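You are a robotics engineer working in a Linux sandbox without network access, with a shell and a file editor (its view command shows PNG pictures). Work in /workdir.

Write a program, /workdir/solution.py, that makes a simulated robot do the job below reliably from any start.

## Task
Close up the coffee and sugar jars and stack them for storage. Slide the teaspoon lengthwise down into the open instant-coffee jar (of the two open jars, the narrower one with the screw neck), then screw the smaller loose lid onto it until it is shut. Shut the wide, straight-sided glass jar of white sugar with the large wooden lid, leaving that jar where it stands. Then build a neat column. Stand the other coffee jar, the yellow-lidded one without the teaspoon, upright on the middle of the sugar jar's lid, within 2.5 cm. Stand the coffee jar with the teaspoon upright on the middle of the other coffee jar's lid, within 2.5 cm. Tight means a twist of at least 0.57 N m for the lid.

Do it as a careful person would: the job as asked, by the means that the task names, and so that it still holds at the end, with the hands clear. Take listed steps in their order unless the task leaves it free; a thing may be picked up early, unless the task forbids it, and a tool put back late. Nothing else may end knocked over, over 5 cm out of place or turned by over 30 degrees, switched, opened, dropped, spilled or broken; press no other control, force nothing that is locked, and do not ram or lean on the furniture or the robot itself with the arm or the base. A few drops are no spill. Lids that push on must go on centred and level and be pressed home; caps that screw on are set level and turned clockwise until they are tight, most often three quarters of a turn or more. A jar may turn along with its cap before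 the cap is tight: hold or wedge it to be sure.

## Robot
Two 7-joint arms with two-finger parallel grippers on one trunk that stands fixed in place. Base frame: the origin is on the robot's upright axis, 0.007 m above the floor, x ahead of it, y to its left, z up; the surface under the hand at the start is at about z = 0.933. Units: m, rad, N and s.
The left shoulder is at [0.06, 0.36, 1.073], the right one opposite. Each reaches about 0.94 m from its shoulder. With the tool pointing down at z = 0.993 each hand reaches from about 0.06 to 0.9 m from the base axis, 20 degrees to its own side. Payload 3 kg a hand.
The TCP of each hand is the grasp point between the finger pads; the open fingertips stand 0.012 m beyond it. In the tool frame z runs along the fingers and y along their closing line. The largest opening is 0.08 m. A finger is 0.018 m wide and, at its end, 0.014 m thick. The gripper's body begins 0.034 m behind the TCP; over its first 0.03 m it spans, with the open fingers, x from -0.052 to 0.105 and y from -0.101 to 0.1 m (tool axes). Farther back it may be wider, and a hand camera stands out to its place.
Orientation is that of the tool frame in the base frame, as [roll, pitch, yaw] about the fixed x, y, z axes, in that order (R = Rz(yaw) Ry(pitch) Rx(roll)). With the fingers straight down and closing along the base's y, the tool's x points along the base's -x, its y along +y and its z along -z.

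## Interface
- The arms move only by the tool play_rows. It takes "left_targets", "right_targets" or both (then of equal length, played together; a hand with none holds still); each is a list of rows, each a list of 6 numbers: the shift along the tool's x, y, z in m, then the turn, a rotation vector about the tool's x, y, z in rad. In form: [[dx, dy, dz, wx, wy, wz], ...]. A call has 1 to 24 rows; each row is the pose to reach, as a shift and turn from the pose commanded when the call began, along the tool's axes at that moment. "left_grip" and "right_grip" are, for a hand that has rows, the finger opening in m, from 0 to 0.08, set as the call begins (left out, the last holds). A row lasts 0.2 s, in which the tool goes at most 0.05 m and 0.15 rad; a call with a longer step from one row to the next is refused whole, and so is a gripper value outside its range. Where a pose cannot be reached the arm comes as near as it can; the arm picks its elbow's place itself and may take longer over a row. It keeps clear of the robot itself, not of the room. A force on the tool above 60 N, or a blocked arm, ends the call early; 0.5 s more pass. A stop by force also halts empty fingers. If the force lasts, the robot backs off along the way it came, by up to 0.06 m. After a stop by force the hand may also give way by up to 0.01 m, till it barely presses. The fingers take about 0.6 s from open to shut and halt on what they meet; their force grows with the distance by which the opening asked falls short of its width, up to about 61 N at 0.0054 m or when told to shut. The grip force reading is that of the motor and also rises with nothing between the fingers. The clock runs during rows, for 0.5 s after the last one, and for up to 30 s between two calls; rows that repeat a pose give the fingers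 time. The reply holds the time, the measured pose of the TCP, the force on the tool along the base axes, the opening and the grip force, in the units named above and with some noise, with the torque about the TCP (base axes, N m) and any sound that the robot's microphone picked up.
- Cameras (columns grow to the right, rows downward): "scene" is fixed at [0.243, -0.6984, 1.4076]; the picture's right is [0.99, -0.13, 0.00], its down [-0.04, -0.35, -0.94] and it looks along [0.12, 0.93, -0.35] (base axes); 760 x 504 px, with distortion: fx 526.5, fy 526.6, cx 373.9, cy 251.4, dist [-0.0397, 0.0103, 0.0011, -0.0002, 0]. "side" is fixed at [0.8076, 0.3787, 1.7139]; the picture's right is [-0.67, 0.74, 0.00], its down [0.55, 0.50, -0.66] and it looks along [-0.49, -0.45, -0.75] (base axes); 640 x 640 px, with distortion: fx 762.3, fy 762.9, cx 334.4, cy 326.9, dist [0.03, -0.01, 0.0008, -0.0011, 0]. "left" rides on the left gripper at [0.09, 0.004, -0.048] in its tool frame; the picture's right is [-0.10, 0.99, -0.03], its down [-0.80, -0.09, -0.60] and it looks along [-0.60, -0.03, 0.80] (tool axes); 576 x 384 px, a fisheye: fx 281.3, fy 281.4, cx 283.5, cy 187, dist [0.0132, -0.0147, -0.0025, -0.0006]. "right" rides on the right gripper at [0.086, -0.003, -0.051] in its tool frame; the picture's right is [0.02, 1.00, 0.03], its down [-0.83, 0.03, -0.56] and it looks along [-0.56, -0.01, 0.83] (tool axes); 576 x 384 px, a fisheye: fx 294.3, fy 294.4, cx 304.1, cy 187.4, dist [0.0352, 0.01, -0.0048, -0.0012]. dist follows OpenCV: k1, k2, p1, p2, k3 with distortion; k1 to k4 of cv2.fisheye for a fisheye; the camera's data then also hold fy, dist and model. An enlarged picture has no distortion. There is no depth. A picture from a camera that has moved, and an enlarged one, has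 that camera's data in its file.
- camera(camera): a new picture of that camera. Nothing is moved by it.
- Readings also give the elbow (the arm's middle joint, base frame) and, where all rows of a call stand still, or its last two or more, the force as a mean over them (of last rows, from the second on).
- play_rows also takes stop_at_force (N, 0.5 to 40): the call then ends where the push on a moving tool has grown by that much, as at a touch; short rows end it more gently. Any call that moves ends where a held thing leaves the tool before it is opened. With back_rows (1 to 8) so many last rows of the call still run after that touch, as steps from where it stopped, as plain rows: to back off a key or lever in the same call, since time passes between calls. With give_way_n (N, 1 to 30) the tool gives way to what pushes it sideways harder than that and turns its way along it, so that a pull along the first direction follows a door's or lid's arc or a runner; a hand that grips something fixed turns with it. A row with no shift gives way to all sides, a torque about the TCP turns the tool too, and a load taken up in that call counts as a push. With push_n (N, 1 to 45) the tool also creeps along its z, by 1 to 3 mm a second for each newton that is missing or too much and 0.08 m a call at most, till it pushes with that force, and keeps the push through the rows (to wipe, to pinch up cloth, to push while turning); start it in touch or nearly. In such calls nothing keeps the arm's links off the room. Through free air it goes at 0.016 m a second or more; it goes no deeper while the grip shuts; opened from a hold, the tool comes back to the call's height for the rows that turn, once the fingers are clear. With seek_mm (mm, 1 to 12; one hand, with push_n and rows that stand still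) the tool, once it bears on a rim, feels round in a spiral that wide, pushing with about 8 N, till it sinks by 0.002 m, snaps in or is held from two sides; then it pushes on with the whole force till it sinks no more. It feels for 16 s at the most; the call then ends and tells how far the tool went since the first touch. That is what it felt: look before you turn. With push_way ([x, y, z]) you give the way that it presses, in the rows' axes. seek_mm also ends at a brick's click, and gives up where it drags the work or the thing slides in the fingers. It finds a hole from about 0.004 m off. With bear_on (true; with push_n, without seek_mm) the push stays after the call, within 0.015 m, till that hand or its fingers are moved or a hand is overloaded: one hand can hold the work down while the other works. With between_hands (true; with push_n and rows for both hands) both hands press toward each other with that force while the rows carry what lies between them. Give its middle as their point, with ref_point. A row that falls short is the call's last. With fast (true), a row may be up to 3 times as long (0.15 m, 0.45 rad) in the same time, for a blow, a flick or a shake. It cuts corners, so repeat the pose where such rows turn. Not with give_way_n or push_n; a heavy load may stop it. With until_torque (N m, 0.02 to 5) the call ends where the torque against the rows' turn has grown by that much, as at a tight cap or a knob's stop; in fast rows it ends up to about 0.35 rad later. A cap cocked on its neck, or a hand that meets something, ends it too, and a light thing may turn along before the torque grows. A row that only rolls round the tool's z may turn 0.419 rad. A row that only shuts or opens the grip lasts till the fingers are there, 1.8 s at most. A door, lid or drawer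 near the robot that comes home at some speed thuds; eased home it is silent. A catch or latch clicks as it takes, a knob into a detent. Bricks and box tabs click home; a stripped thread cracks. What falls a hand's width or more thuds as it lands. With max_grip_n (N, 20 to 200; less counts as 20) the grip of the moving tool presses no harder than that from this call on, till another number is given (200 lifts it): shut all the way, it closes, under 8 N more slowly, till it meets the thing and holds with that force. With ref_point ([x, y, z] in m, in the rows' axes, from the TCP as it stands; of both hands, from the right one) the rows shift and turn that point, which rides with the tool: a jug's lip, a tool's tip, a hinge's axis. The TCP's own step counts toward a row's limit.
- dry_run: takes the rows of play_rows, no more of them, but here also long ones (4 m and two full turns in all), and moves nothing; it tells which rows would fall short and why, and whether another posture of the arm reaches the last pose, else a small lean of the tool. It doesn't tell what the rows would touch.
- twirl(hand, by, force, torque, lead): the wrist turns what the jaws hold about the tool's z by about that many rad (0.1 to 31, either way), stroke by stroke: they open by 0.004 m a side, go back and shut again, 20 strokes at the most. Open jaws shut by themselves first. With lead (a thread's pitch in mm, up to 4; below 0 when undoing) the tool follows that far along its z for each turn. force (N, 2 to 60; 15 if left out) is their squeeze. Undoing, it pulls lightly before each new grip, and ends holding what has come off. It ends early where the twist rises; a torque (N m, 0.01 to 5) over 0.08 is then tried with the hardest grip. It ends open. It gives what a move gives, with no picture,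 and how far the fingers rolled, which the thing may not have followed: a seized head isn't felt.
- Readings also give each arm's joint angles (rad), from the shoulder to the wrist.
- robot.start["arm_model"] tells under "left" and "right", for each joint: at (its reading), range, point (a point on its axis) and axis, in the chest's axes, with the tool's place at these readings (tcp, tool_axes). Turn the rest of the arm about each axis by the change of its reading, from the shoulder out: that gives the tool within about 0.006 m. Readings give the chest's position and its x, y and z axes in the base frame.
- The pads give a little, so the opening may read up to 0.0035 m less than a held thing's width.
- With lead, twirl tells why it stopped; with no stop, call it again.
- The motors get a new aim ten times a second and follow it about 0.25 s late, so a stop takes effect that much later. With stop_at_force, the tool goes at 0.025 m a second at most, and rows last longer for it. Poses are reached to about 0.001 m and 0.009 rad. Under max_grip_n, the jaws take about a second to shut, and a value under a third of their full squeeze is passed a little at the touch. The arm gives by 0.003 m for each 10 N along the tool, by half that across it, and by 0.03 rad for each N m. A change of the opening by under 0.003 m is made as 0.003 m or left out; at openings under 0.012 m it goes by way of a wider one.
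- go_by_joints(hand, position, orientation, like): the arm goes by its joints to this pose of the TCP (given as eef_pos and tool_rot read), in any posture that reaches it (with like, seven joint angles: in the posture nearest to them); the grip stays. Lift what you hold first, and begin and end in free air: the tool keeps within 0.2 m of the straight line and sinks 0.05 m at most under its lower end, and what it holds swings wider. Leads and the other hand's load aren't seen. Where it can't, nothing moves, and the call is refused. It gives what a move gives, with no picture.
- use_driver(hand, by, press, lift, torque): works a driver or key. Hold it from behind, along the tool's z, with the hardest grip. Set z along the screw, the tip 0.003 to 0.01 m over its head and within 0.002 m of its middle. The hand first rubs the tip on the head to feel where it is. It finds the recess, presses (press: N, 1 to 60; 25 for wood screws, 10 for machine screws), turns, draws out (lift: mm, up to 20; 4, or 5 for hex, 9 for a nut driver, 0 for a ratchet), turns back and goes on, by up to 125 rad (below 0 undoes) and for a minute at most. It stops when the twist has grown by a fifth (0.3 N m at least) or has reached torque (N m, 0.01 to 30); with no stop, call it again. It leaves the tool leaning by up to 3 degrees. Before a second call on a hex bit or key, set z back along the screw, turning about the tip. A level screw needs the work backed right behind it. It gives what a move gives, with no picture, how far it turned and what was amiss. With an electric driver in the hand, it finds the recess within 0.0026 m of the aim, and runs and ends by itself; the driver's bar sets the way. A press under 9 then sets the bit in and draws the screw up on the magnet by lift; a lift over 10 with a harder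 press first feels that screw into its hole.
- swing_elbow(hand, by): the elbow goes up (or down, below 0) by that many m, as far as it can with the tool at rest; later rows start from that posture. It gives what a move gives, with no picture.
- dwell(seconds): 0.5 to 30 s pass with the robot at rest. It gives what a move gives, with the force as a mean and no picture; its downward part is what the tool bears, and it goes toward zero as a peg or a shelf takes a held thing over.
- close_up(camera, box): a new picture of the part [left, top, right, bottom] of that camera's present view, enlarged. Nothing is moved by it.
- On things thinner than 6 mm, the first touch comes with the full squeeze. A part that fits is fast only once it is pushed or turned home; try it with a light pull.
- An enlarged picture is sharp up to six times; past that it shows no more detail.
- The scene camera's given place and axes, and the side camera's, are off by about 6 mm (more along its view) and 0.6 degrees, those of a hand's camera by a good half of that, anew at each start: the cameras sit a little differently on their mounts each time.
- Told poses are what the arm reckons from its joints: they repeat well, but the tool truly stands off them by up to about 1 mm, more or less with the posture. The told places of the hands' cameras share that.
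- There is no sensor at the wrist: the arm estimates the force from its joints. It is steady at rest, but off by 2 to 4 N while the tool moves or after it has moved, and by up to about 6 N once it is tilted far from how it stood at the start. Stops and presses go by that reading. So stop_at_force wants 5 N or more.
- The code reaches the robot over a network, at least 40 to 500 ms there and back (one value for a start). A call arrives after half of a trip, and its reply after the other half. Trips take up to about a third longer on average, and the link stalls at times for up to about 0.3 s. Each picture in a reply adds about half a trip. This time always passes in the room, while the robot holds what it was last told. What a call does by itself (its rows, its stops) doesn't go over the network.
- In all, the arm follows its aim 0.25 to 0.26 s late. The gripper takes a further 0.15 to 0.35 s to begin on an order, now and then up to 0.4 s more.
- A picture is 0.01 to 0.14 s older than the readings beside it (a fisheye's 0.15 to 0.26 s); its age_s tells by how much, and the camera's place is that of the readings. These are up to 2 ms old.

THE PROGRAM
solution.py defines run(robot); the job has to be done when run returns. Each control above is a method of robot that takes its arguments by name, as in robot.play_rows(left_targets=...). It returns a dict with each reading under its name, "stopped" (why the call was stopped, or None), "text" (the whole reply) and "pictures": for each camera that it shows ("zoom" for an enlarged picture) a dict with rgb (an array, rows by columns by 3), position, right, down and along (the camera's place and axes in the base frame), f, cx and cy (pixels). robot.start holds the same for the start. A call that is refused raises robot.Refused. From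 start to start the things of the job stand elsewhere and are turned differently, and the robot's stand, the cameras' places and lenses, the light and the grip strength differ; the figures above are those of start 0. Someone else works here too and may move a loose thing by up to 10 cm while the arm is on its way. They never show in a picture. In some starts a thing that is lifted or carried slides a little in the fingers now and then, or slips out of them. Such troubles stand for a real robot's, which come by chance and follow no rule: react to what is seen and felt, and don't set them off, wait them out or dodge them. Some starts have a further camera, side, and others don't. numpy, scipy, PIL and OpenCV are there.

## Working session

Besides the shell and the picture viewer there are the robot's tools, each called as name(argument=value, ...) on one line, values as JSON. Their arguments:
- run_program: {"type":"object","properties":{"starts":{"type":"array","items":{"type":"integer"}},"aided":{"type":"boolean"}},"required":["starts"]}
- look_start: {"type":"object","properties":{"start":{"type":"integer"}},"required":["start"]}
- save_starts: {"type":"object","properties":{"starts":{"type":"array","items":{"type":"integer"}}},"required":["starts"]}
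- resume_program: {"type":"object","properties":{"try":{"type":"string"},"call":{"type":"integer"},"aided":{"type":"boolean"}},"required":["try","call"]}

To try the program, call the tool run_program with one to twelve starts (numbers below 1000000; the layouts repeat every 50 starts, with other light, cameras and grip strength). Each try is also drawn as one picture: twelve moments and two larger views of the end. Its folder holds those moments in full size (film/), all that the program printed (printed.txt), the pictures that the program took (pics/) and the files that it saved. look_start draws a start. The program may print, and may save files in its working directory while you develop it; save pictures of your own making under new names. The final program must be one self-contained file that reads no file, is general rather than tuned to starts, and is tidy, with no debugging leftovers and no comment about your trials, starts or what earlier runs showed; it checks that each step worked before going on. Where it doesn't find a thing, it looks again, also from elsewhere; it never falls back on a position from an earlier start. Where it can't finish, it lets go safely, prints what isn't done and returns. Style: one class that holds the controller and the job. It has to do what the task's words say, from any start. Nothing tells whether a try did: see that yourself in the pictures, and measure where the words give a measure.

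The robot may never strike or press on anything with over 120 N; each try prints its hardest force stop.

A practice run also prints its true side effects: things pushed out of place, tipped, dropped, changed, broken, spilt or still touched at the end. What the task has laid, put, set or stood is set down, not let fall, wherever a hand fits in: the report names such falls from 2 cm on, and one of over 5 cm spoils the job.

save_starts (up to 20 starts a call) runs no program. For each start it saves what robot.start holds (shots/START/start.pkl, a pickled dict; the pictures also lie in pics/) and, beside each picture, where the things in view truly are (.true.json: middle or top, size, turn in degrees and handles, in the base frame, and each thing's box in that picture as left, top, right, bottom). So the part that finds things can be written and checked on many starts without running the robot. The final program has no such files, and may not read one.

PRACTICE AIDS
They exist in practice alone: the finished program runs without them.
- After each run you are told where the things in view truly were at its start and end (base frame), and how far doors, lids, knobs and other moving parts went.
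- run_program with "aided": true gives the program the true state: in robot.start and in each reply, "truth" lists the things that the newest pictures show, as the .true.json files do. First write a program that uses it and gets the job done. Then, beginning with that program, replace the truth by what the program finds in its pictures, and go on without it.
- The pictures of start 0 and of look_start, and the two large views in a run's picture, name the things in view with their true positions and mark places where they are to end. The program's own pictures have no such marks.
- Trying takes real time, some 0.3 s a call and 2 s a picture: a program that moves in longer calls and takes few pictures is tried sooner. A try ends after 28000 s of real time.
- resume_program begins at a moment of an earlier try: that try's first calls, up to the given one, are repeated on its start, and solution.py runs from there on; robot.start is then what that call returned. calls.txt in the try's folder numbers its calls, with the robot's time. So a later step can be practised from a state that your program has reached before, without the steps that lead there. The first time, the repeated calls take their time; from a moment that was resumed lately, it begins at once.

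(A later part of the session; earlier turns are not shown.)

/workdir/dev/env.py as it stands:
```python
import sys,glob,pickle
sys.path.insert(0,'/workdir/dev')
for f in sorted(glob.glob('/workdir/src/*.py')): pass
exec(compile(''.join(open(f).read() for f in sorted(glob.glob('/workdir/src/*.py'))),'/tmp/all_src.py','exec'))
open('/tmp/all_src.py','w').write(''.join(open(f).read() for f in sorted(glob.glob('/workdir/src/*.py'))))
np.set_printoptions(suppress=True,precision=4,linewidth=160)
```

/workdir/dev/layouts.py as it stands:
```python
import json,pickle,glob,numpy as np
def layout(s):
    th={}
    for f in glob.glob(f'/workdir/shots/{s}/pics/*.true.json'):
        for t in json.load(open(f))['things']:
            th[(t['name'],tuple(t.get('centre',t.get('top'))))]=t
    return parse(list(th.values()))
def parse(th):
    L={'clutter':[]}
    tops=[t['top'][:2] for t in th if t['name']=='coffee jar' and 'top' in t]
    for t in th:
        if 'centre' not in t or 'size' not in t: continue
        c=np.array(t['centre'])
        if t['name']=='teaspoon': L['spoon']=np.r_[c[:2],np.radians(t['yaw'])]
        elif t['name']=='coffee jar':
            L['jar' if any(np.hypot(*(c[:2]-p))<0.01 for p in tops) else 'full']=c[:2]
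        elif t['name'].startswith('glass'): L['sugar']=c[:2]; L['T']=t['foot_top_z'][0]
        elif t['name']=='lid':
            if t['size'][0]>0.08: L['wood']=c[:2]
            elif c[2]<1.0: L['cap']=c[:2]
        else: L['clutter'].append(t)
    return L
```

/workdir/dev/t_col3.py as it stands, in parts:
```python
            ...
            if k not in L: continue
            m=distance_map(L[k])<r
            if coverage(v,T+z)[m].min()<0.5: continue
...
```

```bash
cd /workdir && cat src/c_vision.py src/e_look.py
```

```text
# ---------------------------------------------------------------- pictures

def view_from(picture, shift=np.zeros(3), turn=np.zeros(3)):
    """A picture with its camera's corrected pose and its tones: brightness, redness, yellowness."""
    red, green, blue = np.moveaxis(np.log(picture["rgb"].astype(np.float32) + 8), -1, 0)
    axes = np.array([picture["right"], picture["down"], picture["along"]]).T
    return dict(picture, eye=picture["position"] + shift, axes=Rotation.from_rotvec(turn).as_matrix() @ axes,
                tones=np.dstack([(red + green) / 2, red - green, green - blue]))


def project(view, points):
    x, y, z = np.moveaxis((points - view["eye"]) @ view["axes"], -1, 0)
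    scale = 1 / np.maximum(z, 1e-3)
    if view.get("model") == "fisheye":
        out = np.hypot(x, y) + 1e-9
        angle = np.minimum(np.arctan2(out, z), 1.4)
        scale = angle * np.polyval([*view["dist"][::-1], 1], angle ** 2) / out
    return np.stack([view["f"] * x * scale + view["cx"], view.get("fy", view["f"]) * y * scale + view["cy"]], -1)


def sample(view, image, points, outside=0.0):
    """What an image of that view shows at a two-dimensional array of points."""
    return cv2.remap(image, project(view, points).astype(np.float32), None, cv2.INTER_LINEAR,
                     borderValue=(outside,) * 4)


def plan_view(view, image, height, outside=0.0):
    """The image laid out on the map, for things at that height."""
    return sample(view, image, np.dstack([MAP, np.full(MAP.shape[:2], height)]), outside)


def blur(image, sigma):
    return cv2.GaussianBlur(image, (0, 0), sigma)


def ramp(values, zero, one):
    return np.clip((values - zero) / (one - zero), 0, 1).astype(np.float32)


def cues_of(view, table):
    """For each kind of surface, how much each pixel looks like it."""
    tones, sharp = blur(view["tones"], 1.0), blur(view["tones"][..., 0], 0.6)
    rough = cv2.medianBlur(blur(np.abs(sharp - blur(sharp, 1.5)), 1.0), 5)
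    middle = plan_view(view, np.dstack([tones, rough]), table, np.nan)[TABLE_MIDDLE]
    usual = np.median(middle[middle[:, 3] <= np.nanmedian(middle[:, 3])], axis=0)
    bright, red, yellow, rough = np.moveaxis(np.dstack([tones, rough]) - usual, -1, 0)
    darker = cv2.morphologyEx(sharp, cv2.MORPH_BLACKHAT, np.ones((5, 5)))
    return {"table": (ramp(np.abs(red), 0.09, 0.05) * ramp(np.abs(yellow), 0.35, 0.2) * ramp(bright, -0.7, -0.45)
                      * ramp(rough, 0.014, 0.006)),
            "smooth": ramp(rough, 0.022, 0.008),
            "yellow": ramp(yellow + red, 0.4, 0.7) * ramp(red, -0.15, -0.07) * ramp(bright, -0.5, -0.2),
            "wood": ramp(red + 0.35 * yellow, -0.08, 0.12) * ramp(yellow, 1.3, 0.9) * ramp(bright, -0.7, -0.45),
            "grains": (ramp(rough, 0.002, 0.008) * ramp(yellow, 0.1, -0.03) * ramp(bright, -0.8, -0.5)
                       * ramp(blur(ramp(darker, 0.08, 0.3), 3), 0.3, 0.12)),
            "lines": blur(ramp(darker, 0.04, 0.2), 0.8)}


def coverage(view, height):
    """How well a view shows each place of the map: steeply, and above the fingers in the picture."""
    free = np.zeros(view["rgb"].shape[:2], np.float32)
    free[:int(0.68 * len(free))] = 1
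    drop = view["eye"][2] - height
    return plan_view(view, free, height) * drop ** 2 / (drop ** 2 + ((MAP - view["eye"][:2]) ** 2).sum(-1))


def vote(views, maps, height):
    """The mean of the views' maps by their coverage, marked down where few of them show a place."""
    weights = np.array([coverage(view, height) for view in views])
    return (weights * maps).sum(0) / (weights.sum(0) + 1)


def hidden(eye, height, posts):
    """The places of the map, at that height, that upright cylinders hide from an eye."""
    shadow = np.zeros(MAP.shape[:2], np.uint8)
    for x, y, radius, top in posts:
        for scale in np.linspace(1, (eye[2] - height) / max(eye[2] - top, 0.1), 12):
            row, column = (eye[:2] + scale * ([x, y] - eye[:2]) - MAP[0, 0]) / MAP_STEP
            cv2.circle(shadow, (round(column), round(row)), round(scale * (radius + 0.005) / MAP_STEP), 1, -1)
    return shadow > 0


def cue_map(views, cues, cue, height, posts):
    """A cue as all views together show it. What the posts hide from all of them passes for bare table."""
    unseen = np.array([hidden(view["eye"], height, posts) for view in views])
    weights = np.where(unseen, 0.02, 1) * [coverage(view, height) for view in views]
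    maps = np.where(unseen, cue != "yellow", [plan_view(view, its[cue], height) for view, its in zip(views, cues)])
    return np.float32((weights * maps).sum(0) / (weights.sum(0) + 0.001))


def patch_mean(layer, patch, factor=1):
    """At each place of the map, the mean of a layer over a patch of its surroundings."""
    return cv2.filter2D(layer, -1, factor * patch / patch.sum(), borderType=cv2.BORDER_CONSTANT)


def on_map(layer, points):
    cells = np.clip((points[..., :2] - MAP[0, 0]) / MAP_STEP, 0, np.array(layer.shape) - 1).astype(int)
    return layer[cells[..., 0], cells[..., 1]]


def distance_map(places):
    return np.linalg.norm(MAP[:, :, None] - np.reshape(places, (-1, 3))[:, :2], axis=-1).min(2, initial=1.0)


def ring(inner, outer):
    return (np.abs(AROUND) >= inner) & (np.abs(AROUND) <= outer)


def roundness(view, height, inner, outer):
    """How far the edges between two radii run in circles around each place of the map."""
    along_x, along_y = np.gradient(plan_view(view, blur(view["tones"][..., 0], 1.0), height))
    doubled = (along_x + 1j * along_y) ** 2 / (along_x ** 2 + along_y ** 2 + 0.015 ** 2)
    return np.maximum(0, patch_mean(doubled.real, ring(inner, outer), np.cos(2 * np.angle(AROUND)))
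                      + patch_mean(doubled.imag, ring(inner, outer), np.sin(2 * np.angle(AROUND))))


def likeness(view, cues, look, foot):
    """A map of how well a round thing with that look, standing at that height, fits a view."""
    def share(cue, height, inner, outer):
        return np.abs(patch_mean(plan_view(view, cues[cue], foot + height), ring(inner, outer)))

    if look == "cap":
        return share("yellow", 0.015, 0, 0.028) * share("table", 0.015, 0.045, 0.06)
    if look == "full":
        return (share("yellow", 0.155, 0, 0.03) ** 2 * (1 - share("yellow", 0.155, 0.045, 0.06)) ** 2
                * (1 - share("table", 0.03, 0, 0.04)) ** 2)
    if look == "wood":
        return (share("wood", 0.02, 0, 0.045) * share("smooth", 0.02, 0, 0.04) ** 2 * share("table", 0.02, 0.06, 0.075)
                * roundness(view, foot + 0.015, 0.046, 0.056))
    if look == "sugar":
        return share("grains", 0.113, 0, 0.04) * roundness(view, foot + 0.113, 0.041, 0.055) ** 0.5
    return (share("lines", 0.16, 0.025, 0.033) * roundness(view, foot + 0.16, 0.025, 0.034) ** 0.5
            * (1 - share("table", 0.03, 0, 0.035)))


def spoon_likeness(bare, smooth, along, across):
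    """A map of how well the teaspoon, laid one way, fits what glints on the table."""
    inside = abs(across) < np.interp(along, *SPOON.T[:2], left=-1, right=-1) + 0.001
    stem, bowl = (1 - patch_mean(smooth, inside & part) for part in (along < 0.015, abs(across) > 0.007))
    left, right = (patch_mean(bare, (abs(along + 0.022) < 0.028) & (abs(across - aside) < 0.005))
                   for aside in (0.018, -0.018))
    ahead, behind = (patch_mean(smooth, (abs(along - end) < 0.005) & (abs(across) < 0.01)) for end in (0.085, -0.085))
    return stem * bowl * left * right * (0.2 + 0.8 * ahead) * (0.4 + 0.6 * behind)


def fallen_likeness(bare, yellow, along, across):
    """The same for a coffee jar on its side."""
    neck, cap, beyond = (patch_mean(yellow, (abs(along - middle) < half) & (abs(across) < 0.027))
                         for middle, half in ((0.04, 0.008), (0.07, 0.01), (0.093, 0.003)))
    body = 1 - patch_mean(bare, (abs(along + 0.02) < 0.055) & (abs(across) < 0.036))
    return cap ** 2 * body ** 2 * (1 - neck) * (1 - beyond)


def lying_likeness(views, cues, look, table, posts):
    """Maps of how well a lying thing fits the views, and of the way it then points."""
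    fit, cue, height = (spoon_likeness, "smooth", 0.005) if look == "spoon" else (fallen_likeness, "yellow", 0.05)
    layers = [ramp(cue_map(views, cues, kind, table + height, posts), 0.15, 0.7) for kind in ("table", cue)]
    yaws = np.radians(np.arange(0, 360, 8))
    maps = [fit(*layers, turned.real, turned.imag) for turned in AROUND * np.exp(-1j * yaws)[:, None, None]]
    return np.max(maps, axis=0), yaws[np.argmax(maps, axis=0)]


def table_maps(bare, known):
    """Maps of the distance to the table's edge or any mark on it, and of that to strange things
    and unseen places. The known things are left aside."""
    _, labels, sizes, _ = cv2.connectedComponentsWithStats(np.uint8(blur(bare, 2) > 0.6))
    border = cv2.convexHull(cv2.findNonZero(np.uint8(labels == 1 + sizes[1:, -1].argmax())))
    top = cv2.fillConvexPoly(np.zeros_like(bare), border, 1)
    covered = (blur(bare, 1) < 0.3) & (distance_map(known) > 0.075)
    strange = np.uint8(covered * np.maximum.accumulate(cv2.erode(top, np.uint8(ring(0, 0.025))), axis=0))
    _, labels, sizes, _ = cv2.connectedComponentsWithStats(cv2.dilate(strange, np.uint8(ring(0, 0.012))))
    strange &= sizes[labels, 2:4].max(-1) * MAP_STEP > SPECK + 0.024
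    return [MAP_STEP * cv2.distanceTransform(np.uint8(free), cv2.DIST_L2, 5) for free in (top * ~covered, 1 - strange)]


def round_outlines(look, foot, eye, changes):
    """The outline of a round thing's top part as seen from eye, for rows of changes in x, y and radius."""
    radius, low, high = OUTLINES[look]
    ways, aside = compass(np.linspace(0, 2 * np.pi, 120, endpoint=False)), eye[:2] - foot[:2]
    facing = np.clip(0.5 + (ways @ aside - radius) / (0.25 * np.linalg.norm(aside) + 1e-9), 0, 1)
    flat = changes[:, None, :2] + (radius + changes[:, None, 2:]) * ways
    return foot + np.dstack([flat, np.tile(high + facing * (low - high), (len(changes), 1))])


def lying_outlines(look, middle, yaw, changes):
    """The outline of a lying thing, for rows of changes in x, y and the swing of its ends."""
    corners = PROFILES[look]
    run = np.r_[0, np.linalg.norm(np.diff(corners[:, :2], axis=0), axis=1).cumsum()]
    along, half, height = (np.interp(np.linspace(0, run[-1], 60), run, column) for column in corners.T)
    flat = (np.r_[along + 1j * half, (along - 1j * half)[::-1]] * np.exp(1j * (yaw + changes[:, 2:] / along[-1]))
            + changes[:, :1] + 1j * changes[:, 1:2])
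    return middle + np.dstack([flat.real, flat.imag, np.tile(np.r_[height, height[::-1]], (len(changes), 1))])


def edge_scores(view, outlines, width):
    """How plainly each point of the outlines follows an edge of that width in pixels, from about 0 to 1."""
    tones = blur(view["tones"], 0.7 * width) * np.float32([1, 3, 1])
    pixels = project(view, outlines)
    along = np.roll(pixels, 1, axis=1) - np.roll(pixels, -1, axis=1)
    along *= width / (np.linalg.norm(along, axis=2, keepdims=True) + 1e-9)

    def change(way):
        ends = [cv2.remap(tones, (pixels + sign * way).astype(np.float32), None, cv2.INTER_LINEAR,
                          borderValue=(np.nan,) * 4) for sign in (1, -1)]
        return np.linalg.norm(ends[0] - ends[1], axis=2)

    across, lengthwise = change(along[..., ::-1] * [1, -1]), change(along)
    return np.nan_to_num((across - lengthwise) / (across + lengthwise + 0.1))


def fit_outline(view, outlines, reach):
    """The change, within reach, that lays an outline on the edges in a view, and its points' scores."""
    best = np.zeros(3)
    pixel = np.linalg.norm(outlines(best[None]).mean((0, 1)) - view["eye"]) / view["f"]
    for step, counts in ((0.002, np.round(np.array(reach) / 0.002)), (0.0007, (3, 3, 2)), (0.0002, (3, 3, 2))):
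        trials = best + step * np.array(list(itertools.product(*(np.arange(-n, n + 1) for n in counts))))
        scores = edge_scores(view, outlines(trials), max(1.2, max(step, 0.0004) / pixel))
        winner = scores.mean(1).argmax()
        best = trials[winner]
    return best, scores[winner]

    # ------------------------------------------------------------ what is known of the scene

    def top_of(self, name):
        """The middle of a standing thing's top, or of a lying thing's outline."""
        look = self.looks[name]
        return self.things[name] + [0, 0, SIZES[look][1] if look in SIZES else np.median(PROFILES[look][:, 2])]

    def on_table(self, name):
        return name not in self.things or bool(self.things[name][2] < self.table + 0.05)

    def place(self, name, foot):
        """Take a thing to stand about there, and forget where it stood before."""
        self.things[name], slot = np.array(foot, float), SLOT[name]
        keep = np.eye(len(self.doubt))
        keep[slot:slot + 3] = 0
        keep[slot + 2, SLOT["table"]] = 1
        self.doubt = keep @ self.doubt @ keep.T
        self.doubt[slot:slot + 3, slot:slot + 3] += np.diag([0.015, 0.015, 0.001]) ** 2

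    def correct(self, slopes, error, noise):
        """Kalman update of mounts, table and things. Tells whether the measurement was credible."""
        rows = np.zeros((len(error), len(self.doubt)))
        for name, slope in slopes.items():
            rows[:, SLOT[name]:SLOT[name] + slope.shape[1]] = slope
        trust = np.linalg.inv(rows @ self.doubt @ rows.T + noise)
        if error @ trust @ error > 25:
            return False
        gain = self.doubt @ rows.T @ trust
        change, self.doubt = gain @ error, self.doubt - gain @ rows @ self.doubt
        self.table += change[SLOT["table"]]
        for group in (self.mount, self.things):
            for name, value in group.items():
                group[name] = value + change[SLOT[name]:SLOT[name] + len(value)]
        return True

    def sight(self, view, name, reach):
        """Where a view shows a thing, within reach of its known place: x, y and turn. None if it doesn't."""
        foot, look, fits = self.things[name], self.looks[name], []
        if look in PROFILES:
            for flip in (0, np.pi) if look == "spoon" else (0,):
                outlines = partial(lying_outlines, look, foot, self.yaws[name] + flip)
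                change, scores = fit_outline(view, outlines, (reach, reach, reach))
                head = np.split(scores, 3)[1]
                fits.append((min(scores.mean(), head.mean()), *change[:2], flip + change[2] / PROFILES[look][-1, 0]))
        else:
            change, scores = fit_outline(view, partial(round_outlines, look, foot, view["eye"]), (reach, reach, 0))
            fits.append((scores.mean(), *change[:2], 0.0))
        quality, *change = max(fits)
        self.seen(view, name, np.array(change), quality)
        return np.array(change) if quality > PLAIN_ENOUGH[look] else None

    def measure(self, picture, name, noise):
        """Improve the place of a thing, and the camera's mount, by a picture. Tells whether it shows the thing."""
        view, tool = self.view_of(picture), picture["tool"]
        change = self.sight(view, name, 0.014)
        if change is None:
            return False
        self.yaws[name] += change[2]
        ray = self.top_of(name) - view["eye"]
        flatten = np.c_[np.eye(2), -ray[:2] / ray[2]]
        by_mount = flatten @ np.c_[-tool, np.cross(np.eye(3), ray) @ tool]
        return self.correct({name: flatten, picture["hand"]: by_mount}, change[:2], noise ** 2 * flatten @ flatten.T)

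    # ------------------------------------------------------------ looking

    def lens_of(self, hand):
        """The data of a hand's camera, with its pose in the tool frame."""
        view, tool = view_from(self.now["pictures"][hand]), self.tool_axes(hand)
        return dict(view, eye=(view["eye"] - self.reading(hand, "eef_pos")) @ tool, axes=tool.T @ view["axes"])

    def view_of(self, picture):
        return view_from(picture, *(self.mount[picture["hand"]].reshape(2, 3) @ picture["tool"].T))

    def picture(self, hand, point=None, radius=0.0):
        """A picture by a hand at rest: the whole, or enlarged around a point."""
        self.call("dwell", seconds=0.5)
        lens, tool = self.lenses[hand], self.tool_axes(hand)
        if point is None:
            return dict(self.call("camera", camera=hand)["pictures"][hand], hand=hand, tool=tool)
        point, size = (point - self.reading(hand, "eef_pos")) @ tool, np.array(lens["rgb"].shape[1::-1])
        half = min(lens["f"] * radius / np.linalg.norm(point - lens["eye"]), size[1] / 2)
        middle = np.clip(project(lens, point), half, size - half)
        box = np.r_[middle - half, middle + half].astype(int).tolist()
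        return dict(self.call("close_up", camera=hand, box=box)["pictures"]["zoom"], hand=hand, tool=tool)

    def look_at(self, point, distance, slants, leans, price):
        """Turn a hand's camera on a point; a hand that holds something does so itself. Returns the hand.

        The slant is that of the line of sight, and the lean its angle from the fingers.
        """
        options, posts = [], [post for post in self.posts() if np.linalg.norm(post[:2] - point[:2]) > 0.04]
        for hand, heading, slant, lean in itertools.product(self.held or HANDS, HEADINGS, slants, leans):
            eye = point + distance * np.r_[np.sin(slant) * compass(heading), np.cos(slant)]
            pose = pose_at(eye, heading, lean - slant, self.lenses[hand]["eye"])
            pose[2] = max(pose[2], self.table + CLEAR + 0.04 + LOADS.get(self.held.get(hand), 0.0))
            blocked = ramp(post_clearance(np.linspace(point, eye, 9)[None, 3:], 0, posts)[0], 0.07, 0)
            options.append(({hand: [pose]}, price(heading) + 5 * slant + 8 * blocked + 0.5 * (hand in self.parked)))
        return next(iter(self.begin(options, "look at the table")))

    def survey(self, lost=None):
        """Find the loose things on the table. While one is missing, look again from other places."""
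        for shift in ((0, 0), (0.1, 0.07), (-0.05, -0.09)):
            pictures = []
            for x, y, best in VIEWPOINTS + (((*self.things[lost][:2], np.pi),) if lost else ()):
                with contextlib.suppress(Blocked):
                    hand = self.look_at(np.array([x + shift[0], y + shift[1], self.table]), 0.52, (0,), (0.45,),
                                        lambda heading: 4 * np.sin(heading - best) ** 2)
                    pictures.append(self.picture(hand))
            missing = self.find_things(pictures, lost) if pictures else list(self.looks)
            if not missing:
                return
        raise Trouble("not in sight: " + ", ".join(NAMES[name] for name in missing))

    def find_things(self, pictures, lost):
        """Place the things on the table, and the lost one last. Returns those that the pictures don't show."""
        cues = [cues_of(self.view_of(picture), self.table) for picture in pictures]
        wanted = [name for name in self.looks if self.on_table(name) and name not in (lost, *self.held.values())
                  and (name != "sugar" or self.on_table("wood"))] + [lost] * bool(lost)
        for name in list(wanted):
            looks = ("full", "fallen") if self.looks[name] in ("full", "fallen") else (self.looks[name],)
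            if any(self.find(name, look, pictures, cues, wanted) for look in looks):
                wanted.remove(name)
        bare = cue_map([self.view_of(picture) for picture in pictures], cues, "table", self.table, self.posts(wanted))
        self.room, self.to_clutter = table_maps(bare, list(self.things.values()))
        return wanted

    def find(self, name, look, pictures, cues, unplaced):
        """Place a thing where the pictures agree on that look, near the others. Tells whether they do."""
        taken = [place for other, place in self.things.items() if other not in (*unplaced, *self.held.values())]
        views, yaws = [self.view_of(picture) for picture in pictures], np.zeros(MAP.shape[:2])
        if look in PROFILES:
            votes, yaws = lying_likeness(views, cues, look, self.table, self.posts(unplaced))
        else:
            votes = vote(views, [likeness(view, cue, look, self.table) for view, cue in zip(views, cues)],
                         self.table + SIZES[look][1])
        among = distance_map(list(self.things.values())) * len(self.things) / (0.5 + 0.25 * len(self.things))
        votes *= (distance_map(taken) > 0.05) / (1 + among ** 4)
        odds = votes * (votes > LIKE_ENOUGH[look])
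        if name in self.things:
            moved = distance_map(self.things[name])
            odds *= 1 + ramp(moved, 0.3, 0.1) + 4 * ramp(moved, 0.05, 0.02)
        for place in (place for other, place in self.not_at if other == name):
            odds *= np.where(distance_map(place) < 0.05, 0.2, 1)
        self.voted(name + look[:2], votes)
        if not odds.any():
            return False
        best = np.unravel_index(odds.argmax(), odds.shape)
        self.place(name, np.r_[MAP[best], self.table])
        self.looks[name], self.yaws[name] = look, yaws[best]
        for picture, view in zip(pictures, views):
            if look in ("wood", "cap", "full") and coverage(view, self.top_of(name)[2])[best] > 0.45:
                self.measure(picture, name, 0.0012)
        return True

    def inspect(self, name):
        """Measure a thing from two sides. Tells whether it is about where it was thought to be."""
        headings, seen = [], 0
        slants = (0.1, 0.4, 0.8, 1.1) if self.looks[name] in ("wood", "cap", "full") else (0.1, 0.2)
        while seen < 2 and len(headings) - seen < 2:
            top = self.top_of(name)
            hand = self.look_at(top, max(0.2, self.table + 0.385 - top[2]), slants, (0.28, 0.5),
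                                lambda heading: sum(1 + np.cos(heading - other) for other in headings[-1:]))
            seen += self.measure(self.picture(hand, top, 0.11 if self.looks[name] in PROFILES else 0.075), name, 0.0005)
            headings.append(self.aim[hand][3])
        return seen == 2

    def locate(self, name):
        """Measure a thing's place. Where it isn't as expected, search the table for it."""
        for _ in range(4):
            if self.inspect(name):
                return
            self.not_at.append((name, self.things[name]))
            self.survey(lost=name)
        raise Trouble(f"the {NAMES[name]} cannot be made out")

    def still_there(self, hand, name):
        """Whether the hand that hovers over a thing sees it in its known place."""
        view = self.view_of(self.picture(hand, self.top_of(name), 0.1 if self.looks[name] in PROFILES else 0.065))
        change = self.sight(view, name, 0.012)
        return change is not None and np.hypot(*change[:2]) < 0.004 + 2 * self.doubt.diagonal()[SLOT["table"]] ** 0.5


    def spoon_in_jar(self):
        """Whether, from two sides, something shows against the plain floor of the open jar."""
        foot, around = self.things["jar"], AROUND / 4
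        for side in (0.0, np.pi):
            hand = self.look_at(foot, 0.385, (0.05,), (0.28, 0.5), lambda heading: 1 + np.sin(heading - side))
            view = self.view_of(self.picture(hand, foot, 0.13))
            floor = sample(view, blur(view["tones"][..., 0], 0.0016 * view["f"]),
                           foot + np.dstack([around.real, around.imag, np.zeros(around.shape)]))
            self.floor(np.percentile(np.abs(floor - blur(floor, 3))[abs(around) < 0.022], 92))
            if np.percentile(np.abs(floor - blur(floor, 3))[abs(around) < 0.022], 92) < 0.055:
                return False
        return True
```

```bash
cd /workdir && sed -i 's/distance_map(L\[k\])/distance_map(np.r_[L[k][:2],0])/' dev/t_col3.py && time python dev/t_col3.py
```

```text
sugar 135
[[-0.451 -0.341 -0.102  0.138  0.199]
 [-0.177 -0.141 -0.038  0.051  0.091]
 [-0.53  -0.484 -0.15   0.011  0.049]
 [ 0.008  0.009  0.019  0.045  0.048]
 [ 0.397  0.676  0.986  1.     1.   ]]
 worst [(204, 0.4), (304, 0.48), (34, 0.52), (336, 0.67), (233, 0.68), (209, 0.7), (307, 0.71), (200, 0.79)]
wood 111
[[-0.49  -0.394 -0.153  0.091  0.135]
 [ 0.004  0.066  0.177  0.311  0.352]
 [-0.123 -0.043  0.325  0.694  0.869]
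 [-0.     0.001  0.002  0.003  0.004]
 [ 0.842  0.977  1.     1.     1.   ]]
 worst [(59, 0.84), (313, 0.94), (329, 0.94), (16, 0.98), (12, 0.98), (201, 0.98), (313, 0.99), (309, 0.99)]
cap 127
[[-0.135 -0.082  0.074  0.272  0.294]
 [-0.054  0.037  0.184  0.319  0.346]
 [ 0.279  0.456  1.196  2.39   2.493]
 [-0.001 -0.001  0.     0.005  0.017]
 [ 0.326  0.687  1.     1.     1.   ]]
 worst [(12, 0.33), (312, 0.41), (230, 0.43), (236, 0.61), (221, 0.71), (62, 0.8), (223, 0.85), (327, 0.86)]
full 164
[[-0.166 -0.113  0.107  0.306  0.343]
 [-0.009  0.041  0.173  0.316  0.333]
 [ 0.098  0.467  1.154  2.354  2.424]
 [-0.002 -0.001 -0.     0.001  0.001]
 [ 0.037  0.913  1.     1.     1.   ]]
 worst [(38, 0.04), (223, 0.23), (69, 0.29), (210, 0.89), (326, 0.91), (219, 0.91), (35, 0.92), (310, 0.92)]
saucer 33
[[-0.094 -0.093  0.055  0.236  0.244]
 [-0.172 -0.126 -0.032  0.035  0.036]
 [-0.503 -0.351 -0.134 -0.023 -0.021]
 [ 0.     0.001  0.002  0.004  0.004]
 [ 0.1    0.129  0.27   0.422  0.423]]
 worst [(4, 0.1), (310, 0.13), (236, 0.15), (14, 0.17), (20, 0.17), (231, 0.18), (331, 0.19), (2, 0.2)]
real	0m34.800s
user	0m30.813s
sys	0m3.498s
```

```bash
cd /workdir && cat src/b_arm.py src/d_motion.py
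```

```text
# ---------------------------------------------------------------- arm model

def arm_from(model, chest):
    axes = np.array(model["axis"], float)
    axes /= np.linalg.norm(axes, axis=1, keepdims=True)
    return {"at": np.array(model["at"]), "range": np.array(model["range"]), "axes": axes,
            "skew": np.array([np.cross(np.eye(3), axis) for axis in axes]),
            "points": np.array(model["point"]) + chest, "tcp": np.array(model["tcp"]) + chest,
            "tool": Rotation.from_matrix(np.array(model["tool_axes"]).T).as_matrix()}


def forward(arm, q):
    """TCP, tool axes, joint points and joint axes for each row of joint angles."""
    turn, shift = np.broadcast_to(np.eye(3), (len(q), 3, 3)), np.zeros((len(q), 3))
    points, axes = [], []
    for angle, point, axis, skew in zip((q - arm["at"]).T, arm["points"], arm["axes"], arm["skew"]):
        points.append(turn @ point + shift)
        axes.append(turn @ axis)
        angle = angle[:, None, None]
        turn = turn @ (np.eye(3) + np.sin(angle) * skew + (1 - np.cos(angle)) * (skew @ skew))
        shift = points[-1] - turn @ point
    return turn @ arm["tcp"] + shift, turn @ arm["tool"], np.stack(points, 1), np.stack(axes, 1)


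def inverse(arm, q, poses, rounds, relax=0.0):
    """Least-change joint angles for the poses, and the error that is left."""
    want = axes_of(poses)
    low, high = arm["range"].T
    for left in range(rounds, -1, -1):
        tcp, tool, points, axes = forward(arm, q)
        error = np.hstack([poses[:, :3] - tcp, 0.5 * np.cross(tool, want, axis=1).sum(2)])
        if not left:
            return q, np.linalg.norm(error * [1, 1, 1, 0.2, 0.2, 0.2], axis=1)
        jac_t = np.concatenate([np.cross(axes, tcp[:, None] - points), axes], 2)
        jac = jac_t.transpose(0, 2, 1)
        ease = -relax * ((2 * q - low - high) / (high - low))[..., None] ** 7
        step = (ease + jac_t @ np.linalg.solve(jac @ jac_t + 1e-4 * np.eye(6),
                                               error[..., None] - jac @ ease))[..., 0]
        step /= np.maximum(1, np.abs(step).max(1, keepdims=True) / 0.4)
        q = np.clip(q + step, low, high)


def first_posture(arm, poses, swivel):
    """Elbow-up joint angles for the poses, with the elbow swung sideways by about swivel."""
    hand = np.sign(arm["axes"][0, 2])
    wrist = poses[:, :3] - 0.2 * axes_of(poses)[:, :, 2] - arm["points"][0]
    bearing = np.arctan2(wrist[:, 1], wrist[:, 0])
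    q = np.tile([0, -0.1, 0, 1.7, 0, 1.6, 0], (len(poses), 1))
    q[:, 0], q[:, 2] = hand * bearing - swivel, swivel
    middle = arm["range"][6].mean()
    q[:, 6] = middle + wrap(hand * (bearing + np.pi - poses[:, 3]) - middle)
    q, _ = inverse(arm, np.clip(q, *arm["range"].T), poses, 14, relax=0.5)
    return inverse(arm, q, poses, 2)


def on_the_way(start, end, lift, share):
    """The posture at that share of the way from start to end, the shoulder lifting in between."""
    return start + share * (end - start) - lift * np.minimum(1, 2 - np.abs(4 * share - 2)) * np.eye(7)[1]


def arm_balls(arm, q, gap):
    """Centres and radii of balls that cover fingers (the first four), hand and arm."""
    tcp, tool, points, axes = forward(arm, q)
    fingers = [(0, s * (gap / 2 + out), z, r) for s in (1, -1)
               for out, z, r in ((0.006, 0.002, 0.011), (0.014, -0.022, 0.014))]
    local = np.vstack([fingers, HAND_BALLS])
    shoulder, upper, elbow, wrist = points[:, 0], points[:, 2], points[:, 3], points[:, 4]
    fore = axes[:, 4] * np.sign(np.sum(axes[:, 4] * (wrist - elbow), 1, keepdims=True))
    links = [(shoulder + f * (upper - shoulder), 0.075) for f in (0.5, 0.8)]
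    links += [(elbow, 0.10), (wrist, 0.06)]
    links += [(wrist - d * fore, 0.065) for d in (0.2, 0.27, 0.33)]
    links += [(wrist - d * fore + s * axes[:, 5], 0.055) for d in (0, 0.1) for s in (-0.06, 0.06)]
    centres = tcp[:, None] + local[:, :3] @ tool.transpose(0, 2, 1)
    return (np.concatenate([centres, np.stack([c for c, _ in links], 1)], 1),
            np.r_[local[:, 3], [r for _, r in links]])


def strain(arm, q):
    """How awkward postures are: near a joint's end, stretched, or with the shoulder's bulge toward the table."""
    spare = np.minimum(q - arm["range"][:, 0], np.r_[SHOULDER_LIMIT, arm["range"][1:, 1]] - q).min(1)
    return (np.maximum(0, 1 - spare / 0.35) ** 2 * 6 + HOPELESS * ((spare < 0.02) | (q[:, 3] < 0.62))
            + np.maximum(0, (0.95 - q[:, 3]) / 0.35) ** 2 * 3)


def post_clearance(centres, radii, posts):
    """Least distance of each set of balls from upright cylinders (x, y, radius, top)."""
    least = np.full(len(centres), 1.0)
    for x, y, radius, top in posts:
        out = np.maximum(np.hypot(centres[..., 0] - x, centres[..., 1] - y) - radius, 0)
        least = np.minimum(least, (np.hypot(out, np.maximum(centres[..., 2] - top, 0)) - radii).min(1))
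    return least


def ball_clearance(centres, radii, others, other_radii):
    """Least distance between each set of balls and another set."""
    apart = np.linalg.norm(centres[:, :, None] - others[:, None], axis=-1)
    return (apart - radii[:, None] - other_radii).min((1, 2))


def crowding(clearance, comfortable=0.04):
    """The cost of passing something at that distance."""
    return 10 * np.maximum(0, 1 - clearance / comfortable) ** 2 + HOPELESS * (clearance < 0.004)


class Job:
    """The controller and the job."""

    def __init__(self, robot):
        self.robot = robot
        self.now = dict(robot.start)
        chest = np.array(self.now["chest position"])
        self.arms = {hand: arm_from(self.now["arm_model"][hand], chest) for hand in HANDS}
        self.fixed_cameras = np.array([picture["position"] for name, picture
                                       in self.now["pictures"].items() if name not in HANDS])
        self.aim = {hand: np.array([0, 0, 0, np.pi, 0]) for hand in HANDS}
        self.aim_axes = {}
        for hand in HANDS:
            self.take_measured_aim(hand)
        self.lenses = {hand: self.lens_of(hand) for hand in HANDS}
        self.mount = {hand: np.zeros(6) for hand in HANDS}
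        self.table = TABLE_GUESS
        self.things = {}
        self.doubt = np.diag(np.r_[np.repeat([0.003, 0.007] * 2, 3), 0.02, np.zeros(3 * len(NAMES))] ** 2)
        self.looks = {name: name for name in NAMES}
        self.not_at = []
        self.room = self.to_clutter = np.ones(MAP.shape[:2], np.float32)
        self.yaws = dict.fromkeys(NAMES, 0.0)
        self.held = {}
        self.rests = {}
        self.parked = set()
        self.last_begun = {}
        self.shunned = []
        self.spoon_offered = False
        self.lid_caught = False

    # ------------------------------------------------------------ readings and moves

    def call(self, control, **arguments):
        reply = getattr(self.robot, control)(**arguments)
        self.now.update(reply)
        for sound in re.findall(r"\b(snap|pop)\b", "".join(re.findall("heard:.*", reply["text"]))):
            self.lid_caught = sound == "snap"
        return reply

    def reading(self, hand, name):
        return np.array(self.now[f"{hand}_{name}"], float)

    def tool_axes(self, hand):
        return Rotation.from_euler("xyz", self.reading(hand, "tool_rot")).as_matrix()

    def measured(self, hand):
        axes, heading = self.tool_axes(hand), self.aim[hand][3]
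        heading += wrap(np.arctan2(axes[0, 1], -axes[1, 1]) - heading)
        return np.r_[self.reading(hand, "eef_pos"), heading, np.arctan2(axes[2, 0], -axes[2, 2])]

    def take_measured_aim(self, hand):
        self.aim[hand], self.aim_axes[hand] = self.measured(hand), self.tool_axes(hand)

    def take_aim(self, hand, pose):
        self.aim[hand], self.aim_axes[hand] = np.array(pose, float), axes_of(pose)

    def move(self, goals, speed=0.15, gap=None, **options):
        """Move one hand or both on straight lines. Returns why the move was stopped, if it was."""
        lines = {hand: (self.aim[hand], np.asarray(goal) - self.aim[hand]) for hand, goal in goals.items()}
        askew = {hand: Rotation.from_matrix(axes_of(self.aim[hand]).T @ self.aim_axes[hand]).as_rotvec()
                 for hand in goals}
        length = max(max(np.linalg.norm(change[:3]), 0.28 * (np.linalg.norm(change[3:]) + np.linalg.norm(askew[hand])))
                     for hand, (_, change) in lines.items())
        count = int(length / (0.2 * speed)) + 1
        steps = np.r_[0.3, 0.7, np.ones(count - 2), 0.7, 0.3] if count > 2 else np.ones(count)
        self.parked -= set(goals)
        for shares in np.array_split(np.cumsum(steps) / steps.sum(), -(-len(steps) // 21)):
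            arguments = dict(options)
            for hand, (origin, change) in lines.items():
                poses, axes = origin + shares[:, None] * change, self.aim_axes[hand]
                rest = Rotation.from_rotvec((1 - shares[:, None] / shares[-1]) * askew.pop(hand, np.zeros(3)))
                turns = (Rotation.from_matrix(axes.T @ axes_of(poses)) * rest).as_rotvec()
                arguments[f"{hand}_targets"] = np.c_[(poses[:, :3] - self.aim[hand][:3]) @ axes, turns].tolist()
                if gap is not None:
                    arguments[f"{hand}_grip"] = float(gap)
            reply = self.call("play_rows", **arguments)
            stopped = reply["stopped"] or ("out of reach" if "out of reach" in reply["text"] else None)
            for hand, (origin, change) in lines.items():
                if not stopped:
                    self.take_aim(hand, origin + shares[-1] * change)
                elif "row's line" in stopped:
                    way = change * [1, 1, 1, 0.01, 0.01]
                    share = (self.measured(hand) - origin) @ way / max(change @ way, 1e-12)
                    self.take_aim(hand, origin + share * change)
                else:
                    self.take_measured_aim(hand)
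            if stopped:
                return stopped
        return None

    def go(self, goals, speed=0.15, gap=None, **options):
        """A move that is expected to arrive."""
        stopped = self.move(goals, speed, gap, **options)
        if stopped:
            raise Trouble(f"a move ended early ({stopped})")

    def creep(self, goals):
        """A slow move through what should be free air."""
        self.go(goals, 0.025, stop_at_force=9)

    def feel(self, hand):
        """The force and the torque on a hand at rest, as six numbers."""
        self.call("dwell", seconds=0.6)
        return np.r_[self.reading(hand, "contact_force"), self.reading(hand, "torque")]

    def grip(self, hand, gap, force=200):
        """Set the finger opening and return the one that results."""
        self.call("play_rows", max_grip_n=force,
                  **{f"{hand}_targets": [[0.0] * 6], f"{hand}_grip": float(min(gap, OPEN))})
        return float(self.reading(hand, "finger_gap"))

    def fly(self, hand, pose, posture):
        """Go to a pose in the given posture, by hops short enough to stay on the checked way."""
        self.parked.discard(hand)
        for longest in (1.5, 0.7, 0.3):
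            start = self.reading(hand, "joint angles")
            _, (lift,) = self.flights(hand, posture[None], self.reading(OTHER[hand], "joint angles"))
            hops = int(np.abs((posture - start) * [1.5, 1.5, 1, 1, 1, 1, 0.5]).max() / longest) + 1
            way = on_the_way(start, posture, lift, np.linspace(0, 1, max(hops, 4 * (lift > 0)) + 1)[1:, None])
            points, axes = (np.array(part) for part in forward(self.arms[hand], way)[:2])
            points[-1], axes[-1] = pose[:3], axes_of(pose)
            try:
                for q, point, tool in zip(way, points, axes):
                    stopped = self.call("go_by_joints", hand=hand, position=point.tolist(), like=q.tolist(),
                                        orientation=roll_pitch_yaw(tool))["stopped"]
                    self.take_measured_aim(hand)
                    if stopped:
                        raise Trouble(f"the {hand} arm was stopped ({stopped})")
            except self.robot.Refused:
                continue
            self.take_aim(hand, pose)
            return
        self.shunned.append((hand, pose))
        raise Trouble(f"the {hand} arm found no way to its pose")

    # ------------------------------------------------------------ planning

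    def posts(self, skip=()):
        """The known things as upright cylinders (x, y, radius, top)."""
        posts = []
        for name in SIZES.keys() & self.things.keys() - {*skip, *self.held.values()}:
            (radius, height), place = SIZES[name], self.things[name]
            if self.looks[name] == "fallen":
                posts += [(*(place[:2] + along * compass(self.yaws[name])), radius, place[2] + 2 * radius)
                          for along in (-0.05, 0, 0.05)]
            else:
                posts.append((*place[:2], radius, place[2] + height))
        return posts

    def posture_cost(self, hand, q, gap, skip, beside, load=0.0, comfortable=0.04):
        """The cost of postures. The hand itself may come near the things in skip.

        beside is the other arm's posture, or None; load is how far a held thing stands out.
        """
        arm = self.arms[hand]
        centres, radii = arm_balls(arm, q, gap)
        x, y, z = arm["points"][0]
        body = [(x, y, 0.09, z + 0.09), (x, -y, 0.13, z + 0.07), MAST]
        clearances = [
            post_clearance(centres[:, :FINGERS] - [0, 0, load], radii[:FINGERS], self.posts(skip)),
            post_clearance(centres[:, FINGERS:WRIST], radii[FINGERS:WRIST], self.posts(skip)),
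            post_clearance(centres[:, WRIST:], radii[WRIST:], self.posts()),
            post_clearance(centres[:, :LINKS], radii[:LINKS], body),
            (centres[:, LINKS:, 2] - radii[LINKS:]).min(1) - self.table,
            ball_clearance(centres, radii, self.fixed_cameras[None], 0.07)]
        if beside is not None:
            others, _ = arm_balls(self.arms[OTHER[hand]], beside[None], gap)
            clearances.append(ball_clearance(centres, radii, others[:, FINGERS:], radii[FINGERS:]))
        low_over_clutter = (ramp(on_map(self.to_clutter, centres) - radii, 0.025, 0.005)
                            * ramp(centres[..., 2] - radii - self.table, 0.12, 0))
        return strain(arm, q) + crowding(np.min(clearances, axis=0), comfortable) + 9 * low_over_clutter.max(1)

    def flights(self, hand, postures, beside):
        """The cost of going to each posture, and how far the shoulder had best lift on the way."""
        now, load = self.reading(hand, "joint angles"), LOADS.get(self.held.get(hand), 0.0)
        best, lifts = np.full(len(postures), np.inf), np.zeros(len(postures))
        for lift in (0.0, 0.25, 0.5):
            dear = np.flatnonzero(best > 6 * lift)
            cost = 2 * lift + 0.5 * np.max([
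                self.posture_cost(hand, on_the_way(now, postures[dear], lift, share), OPEN, (), beside, load, 0.07)
                for share in np.linspace(0.1, 1, 10)], axis=0)
            lifts[dear[cost < best[dear]]] = lift
            best[dear] = np.minimum(best[dear], cost)
        return best, lifts

    def rate(self, hand, paths, gap, skip, beside, from_here):
        """The cost of each path of key poses, and the postures at those poses."""
        arm, count = self.arms[hand], len(paths)
        now = self.reading(hand, "joint angles")
        if from_here:
            q, cost = np.tile(now, (count, 1)), np.zeros(count)
        else:
            paths, swivels = np.tile(paths, (3, 1, 1)), np.repeat([0, -0.7, 0.7], count)
            q, miss = first_posture(arm, paths[:, 0], swivels)
            cost = HOPELESS * (miss > 0.002)
        postures = [q]
        for start, end in zip(paths.transpose(1, 0, 2), paths.transpose(1, 0, 2)[1:]):
            steps = int(np.abs((end - start) / [0.03, 0.03, 0.04, 0.25, 0.2]).max()) + 1
            q = q.copy()
            for share in np.linspace(0, 1, steps + 1)[1:]:
                live = cost < HOPELESS
                q[live], miss = inverse(arm, q[live], (start + share * (end - start))[live], 2)
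                cost[live] = np.maximum(cost[live], self.posture_cost(hand, q[live], gap, skip, beside)
                                        + HOPELESS * (miss > 0.002))
            postures.append(q)
        if not from_here:
            live = cost < HOPELESS
            cost[live] += self.flights(hand, postures[0][live], beside)[0]
            cost += 0.25 * np.linalg.norm((postures[0] - now) * [1, 1, 1, 1, 1, 1, 0.4], axis=1)
        cost = cost.reshape(-1, count)
        return cost.min(0), np.stack(postures, 1)[cost.argmin(0) * count + np.arange(count)]

    def aloft(self, hand, pose):
        """A pose over the given one that is clear of the jars and within easy reach."""
        lowest = self.table + CLEAR + LOADS.get(self.held.get(hand), 0.0)
        high = at_height(pose, max(pose[2], lowest + 0.07))
        fingers = axes_of(pose)[:, 2]
        for _ in range(25):
            wrist = high[:3] - WRIST_BEHIND * fingers - self.arms[hand]["points"][0]
            along = wrist @ fingers
            stretch = np.hypot(along, np.linalg.norm(wrist - along * fingers) - WRIST_ASIDE)
            if stretch < EASY_REACH or high[2] < pose[2] + 0.01:
                break
            high[:3] -= 0.01 * (np.array([0, 0, 1]) if high[2] > lowest else wrist * [1, 1, 0] / np.hypot(*wrist[:2]))
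        return high

    def weigh(self, options, gap=OPEN, skip=(), from_here=()):
        """The costs of options, each a pair of {hand: key poses} and a price of its own.

        Also returns the postures to begin them in. The hands in from_here stand at their first
        pose already; the others come from aloft and go back there.
        """
        costs = np.array([price for _, price in options], float)
        for hand, pose in self.shunned:
            costs += [3 * (hand in paths and alike(paths[hand][0], pose)) for paths, _ in options]
        postures = [{} for _ in options]
        alone = len(options[0][0]) == 1
        for hand, other in OTHER.items():
            users = [i for i, (paths, _) in enumerate(options) if hand in paths and costs[i] < HOPELESS / 2]
            if users:
                paths = [options[i][0][hand] for i in users]
                if not from_here:
                    paths = [[self.aloft(hand, path[0]), *path, self.aloft(hand, path[-1])] for path in paths]
                beside = self.reading(other, "joint angles") if other in self.held else self.rests.get(other)
                cost, q = self.rate(hand, np.array(paths, float), gap, skip, beside if alone else None,
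                                    hand in from_here)
                costs[users] += cost
                for i, posture in zip(users, q):
                    postures[i][hand] = posture
        for i in np.flatnonzero((costs < HOPELESS / 2) & (not alone)):
            (left, radii), (right, _) = (arm_balls(self.arms[hand], postures[i][hand], gap) for hand in HANDS)
            costs[i] += crowding(ball_clearance(left[:, FINGERS:], radii[FINGERS:],
                                                right[:, FINGERS:], radii[FINGERS:]).min(), 0.03)
        return costs, postures

    def plan(self, options, purpose, gap=OPEN, skip=(), from_here=()):
        """The paths of the cheapest option, and the postures to begin them in."""
        costs, postures = self.weigh(options, gap, skip, from_here)
        best = int(costs.argmin())
        self.note(purpose, costs)
        if costs[best] >= HOPELESS / 2:
            raise Blocked(f"no clear way to {purpose}")
        return ({hand: np.array(path, float) for hand, path in options[best][0].items()},
                {hand: q[0] for hand, q in postures[best].items()})

    def begin(self, options, purpose, gap=None, skip=()):
        """Plan a move, clear an idle arm away and go to the first poses. Returns the paths."""
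        self.rise()
        paths, postures = self.plan(options, purpose, gap or OPEN, skip)
        order = sorted(paths, key=lambda hand: (hand not in self.held, -SIDE[hand] * paths[hand][0, 1]))
        paths = {hand: paths[hand] for hand in order}
        self.park(OTHER[order[0]])
        self.last_begun = stage(paths, 0)
        for hand, path in paths.items():
            self.fly(hand, self.aloft(hand, path[0]), postures[hand])
            if gap and hand not in self.held:
                self.grip(hand, gap)
        if any(self.aim[hand][2] > path[0][2] for hand, path in paths.items()):
            self.go(stage(paths, 0), 0.09)
        return paths

    def rise(self):
        """Bring hands that are down among the things aloft, and away from the column."""
        goals = {hand: self.aloft(hand, self.aim[hand]) for hand in HANDS}
        goals = {hand: goal for hand, goal in goals.items() if goal[2] > self.aim[hand][2] + 0.03}
        if goals:
            self.go(goals)
        for hand, (x, y, _, top) in itertools.product(HANDS, self.posts()):
            here = self.aim[hand]
            if top > self.table + CLEAR and np.linalg.norm(here[:2] - [x, y]) < 0.17:
                ends = [np.r_[[x, y] + 0.22 * compass(way), here[2:]] for way in HEADINGS]
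                options = [({hand: [here, end]}, 10 * np.linalg.norm(end[:2] - [0.25, SIDE[hand] * 0.5]))
                           for end in ends]
                self.go(stage(self.plan(options, "leave the column", from_here=(hand,))[0], 1), 0.12)

    def park(self, hand):
        """Take an empty hand out to its own side, well away from where the column grows."""
        if hand in self.parked or hand in self.held:
            return
        options = []
        for rank, (x, y) in enumerate(((0.36, 0.50), (0.30, 0.62), (0.42, 0.66), (0.22, 0.72))):
            pose = np.array([x, SIDE[hand] * y, self.table + 0.45, np.pi + SIDE[hand] * 0.5, 0])
            near = sum(max(0, 0.36 - np.linalg.norm(pose[:2] - place[:2])) for place in self.things.values())
            options.append(({hand: [pose]}, 0.3 * rank + 30 * near))
        paths, postures = self.plan(options, "park an arm")
        self.fly(hand, paths[hand][0], postures[hand])
        self.rests[hand] = postures[hand]
        self.parked.add(hand)
```

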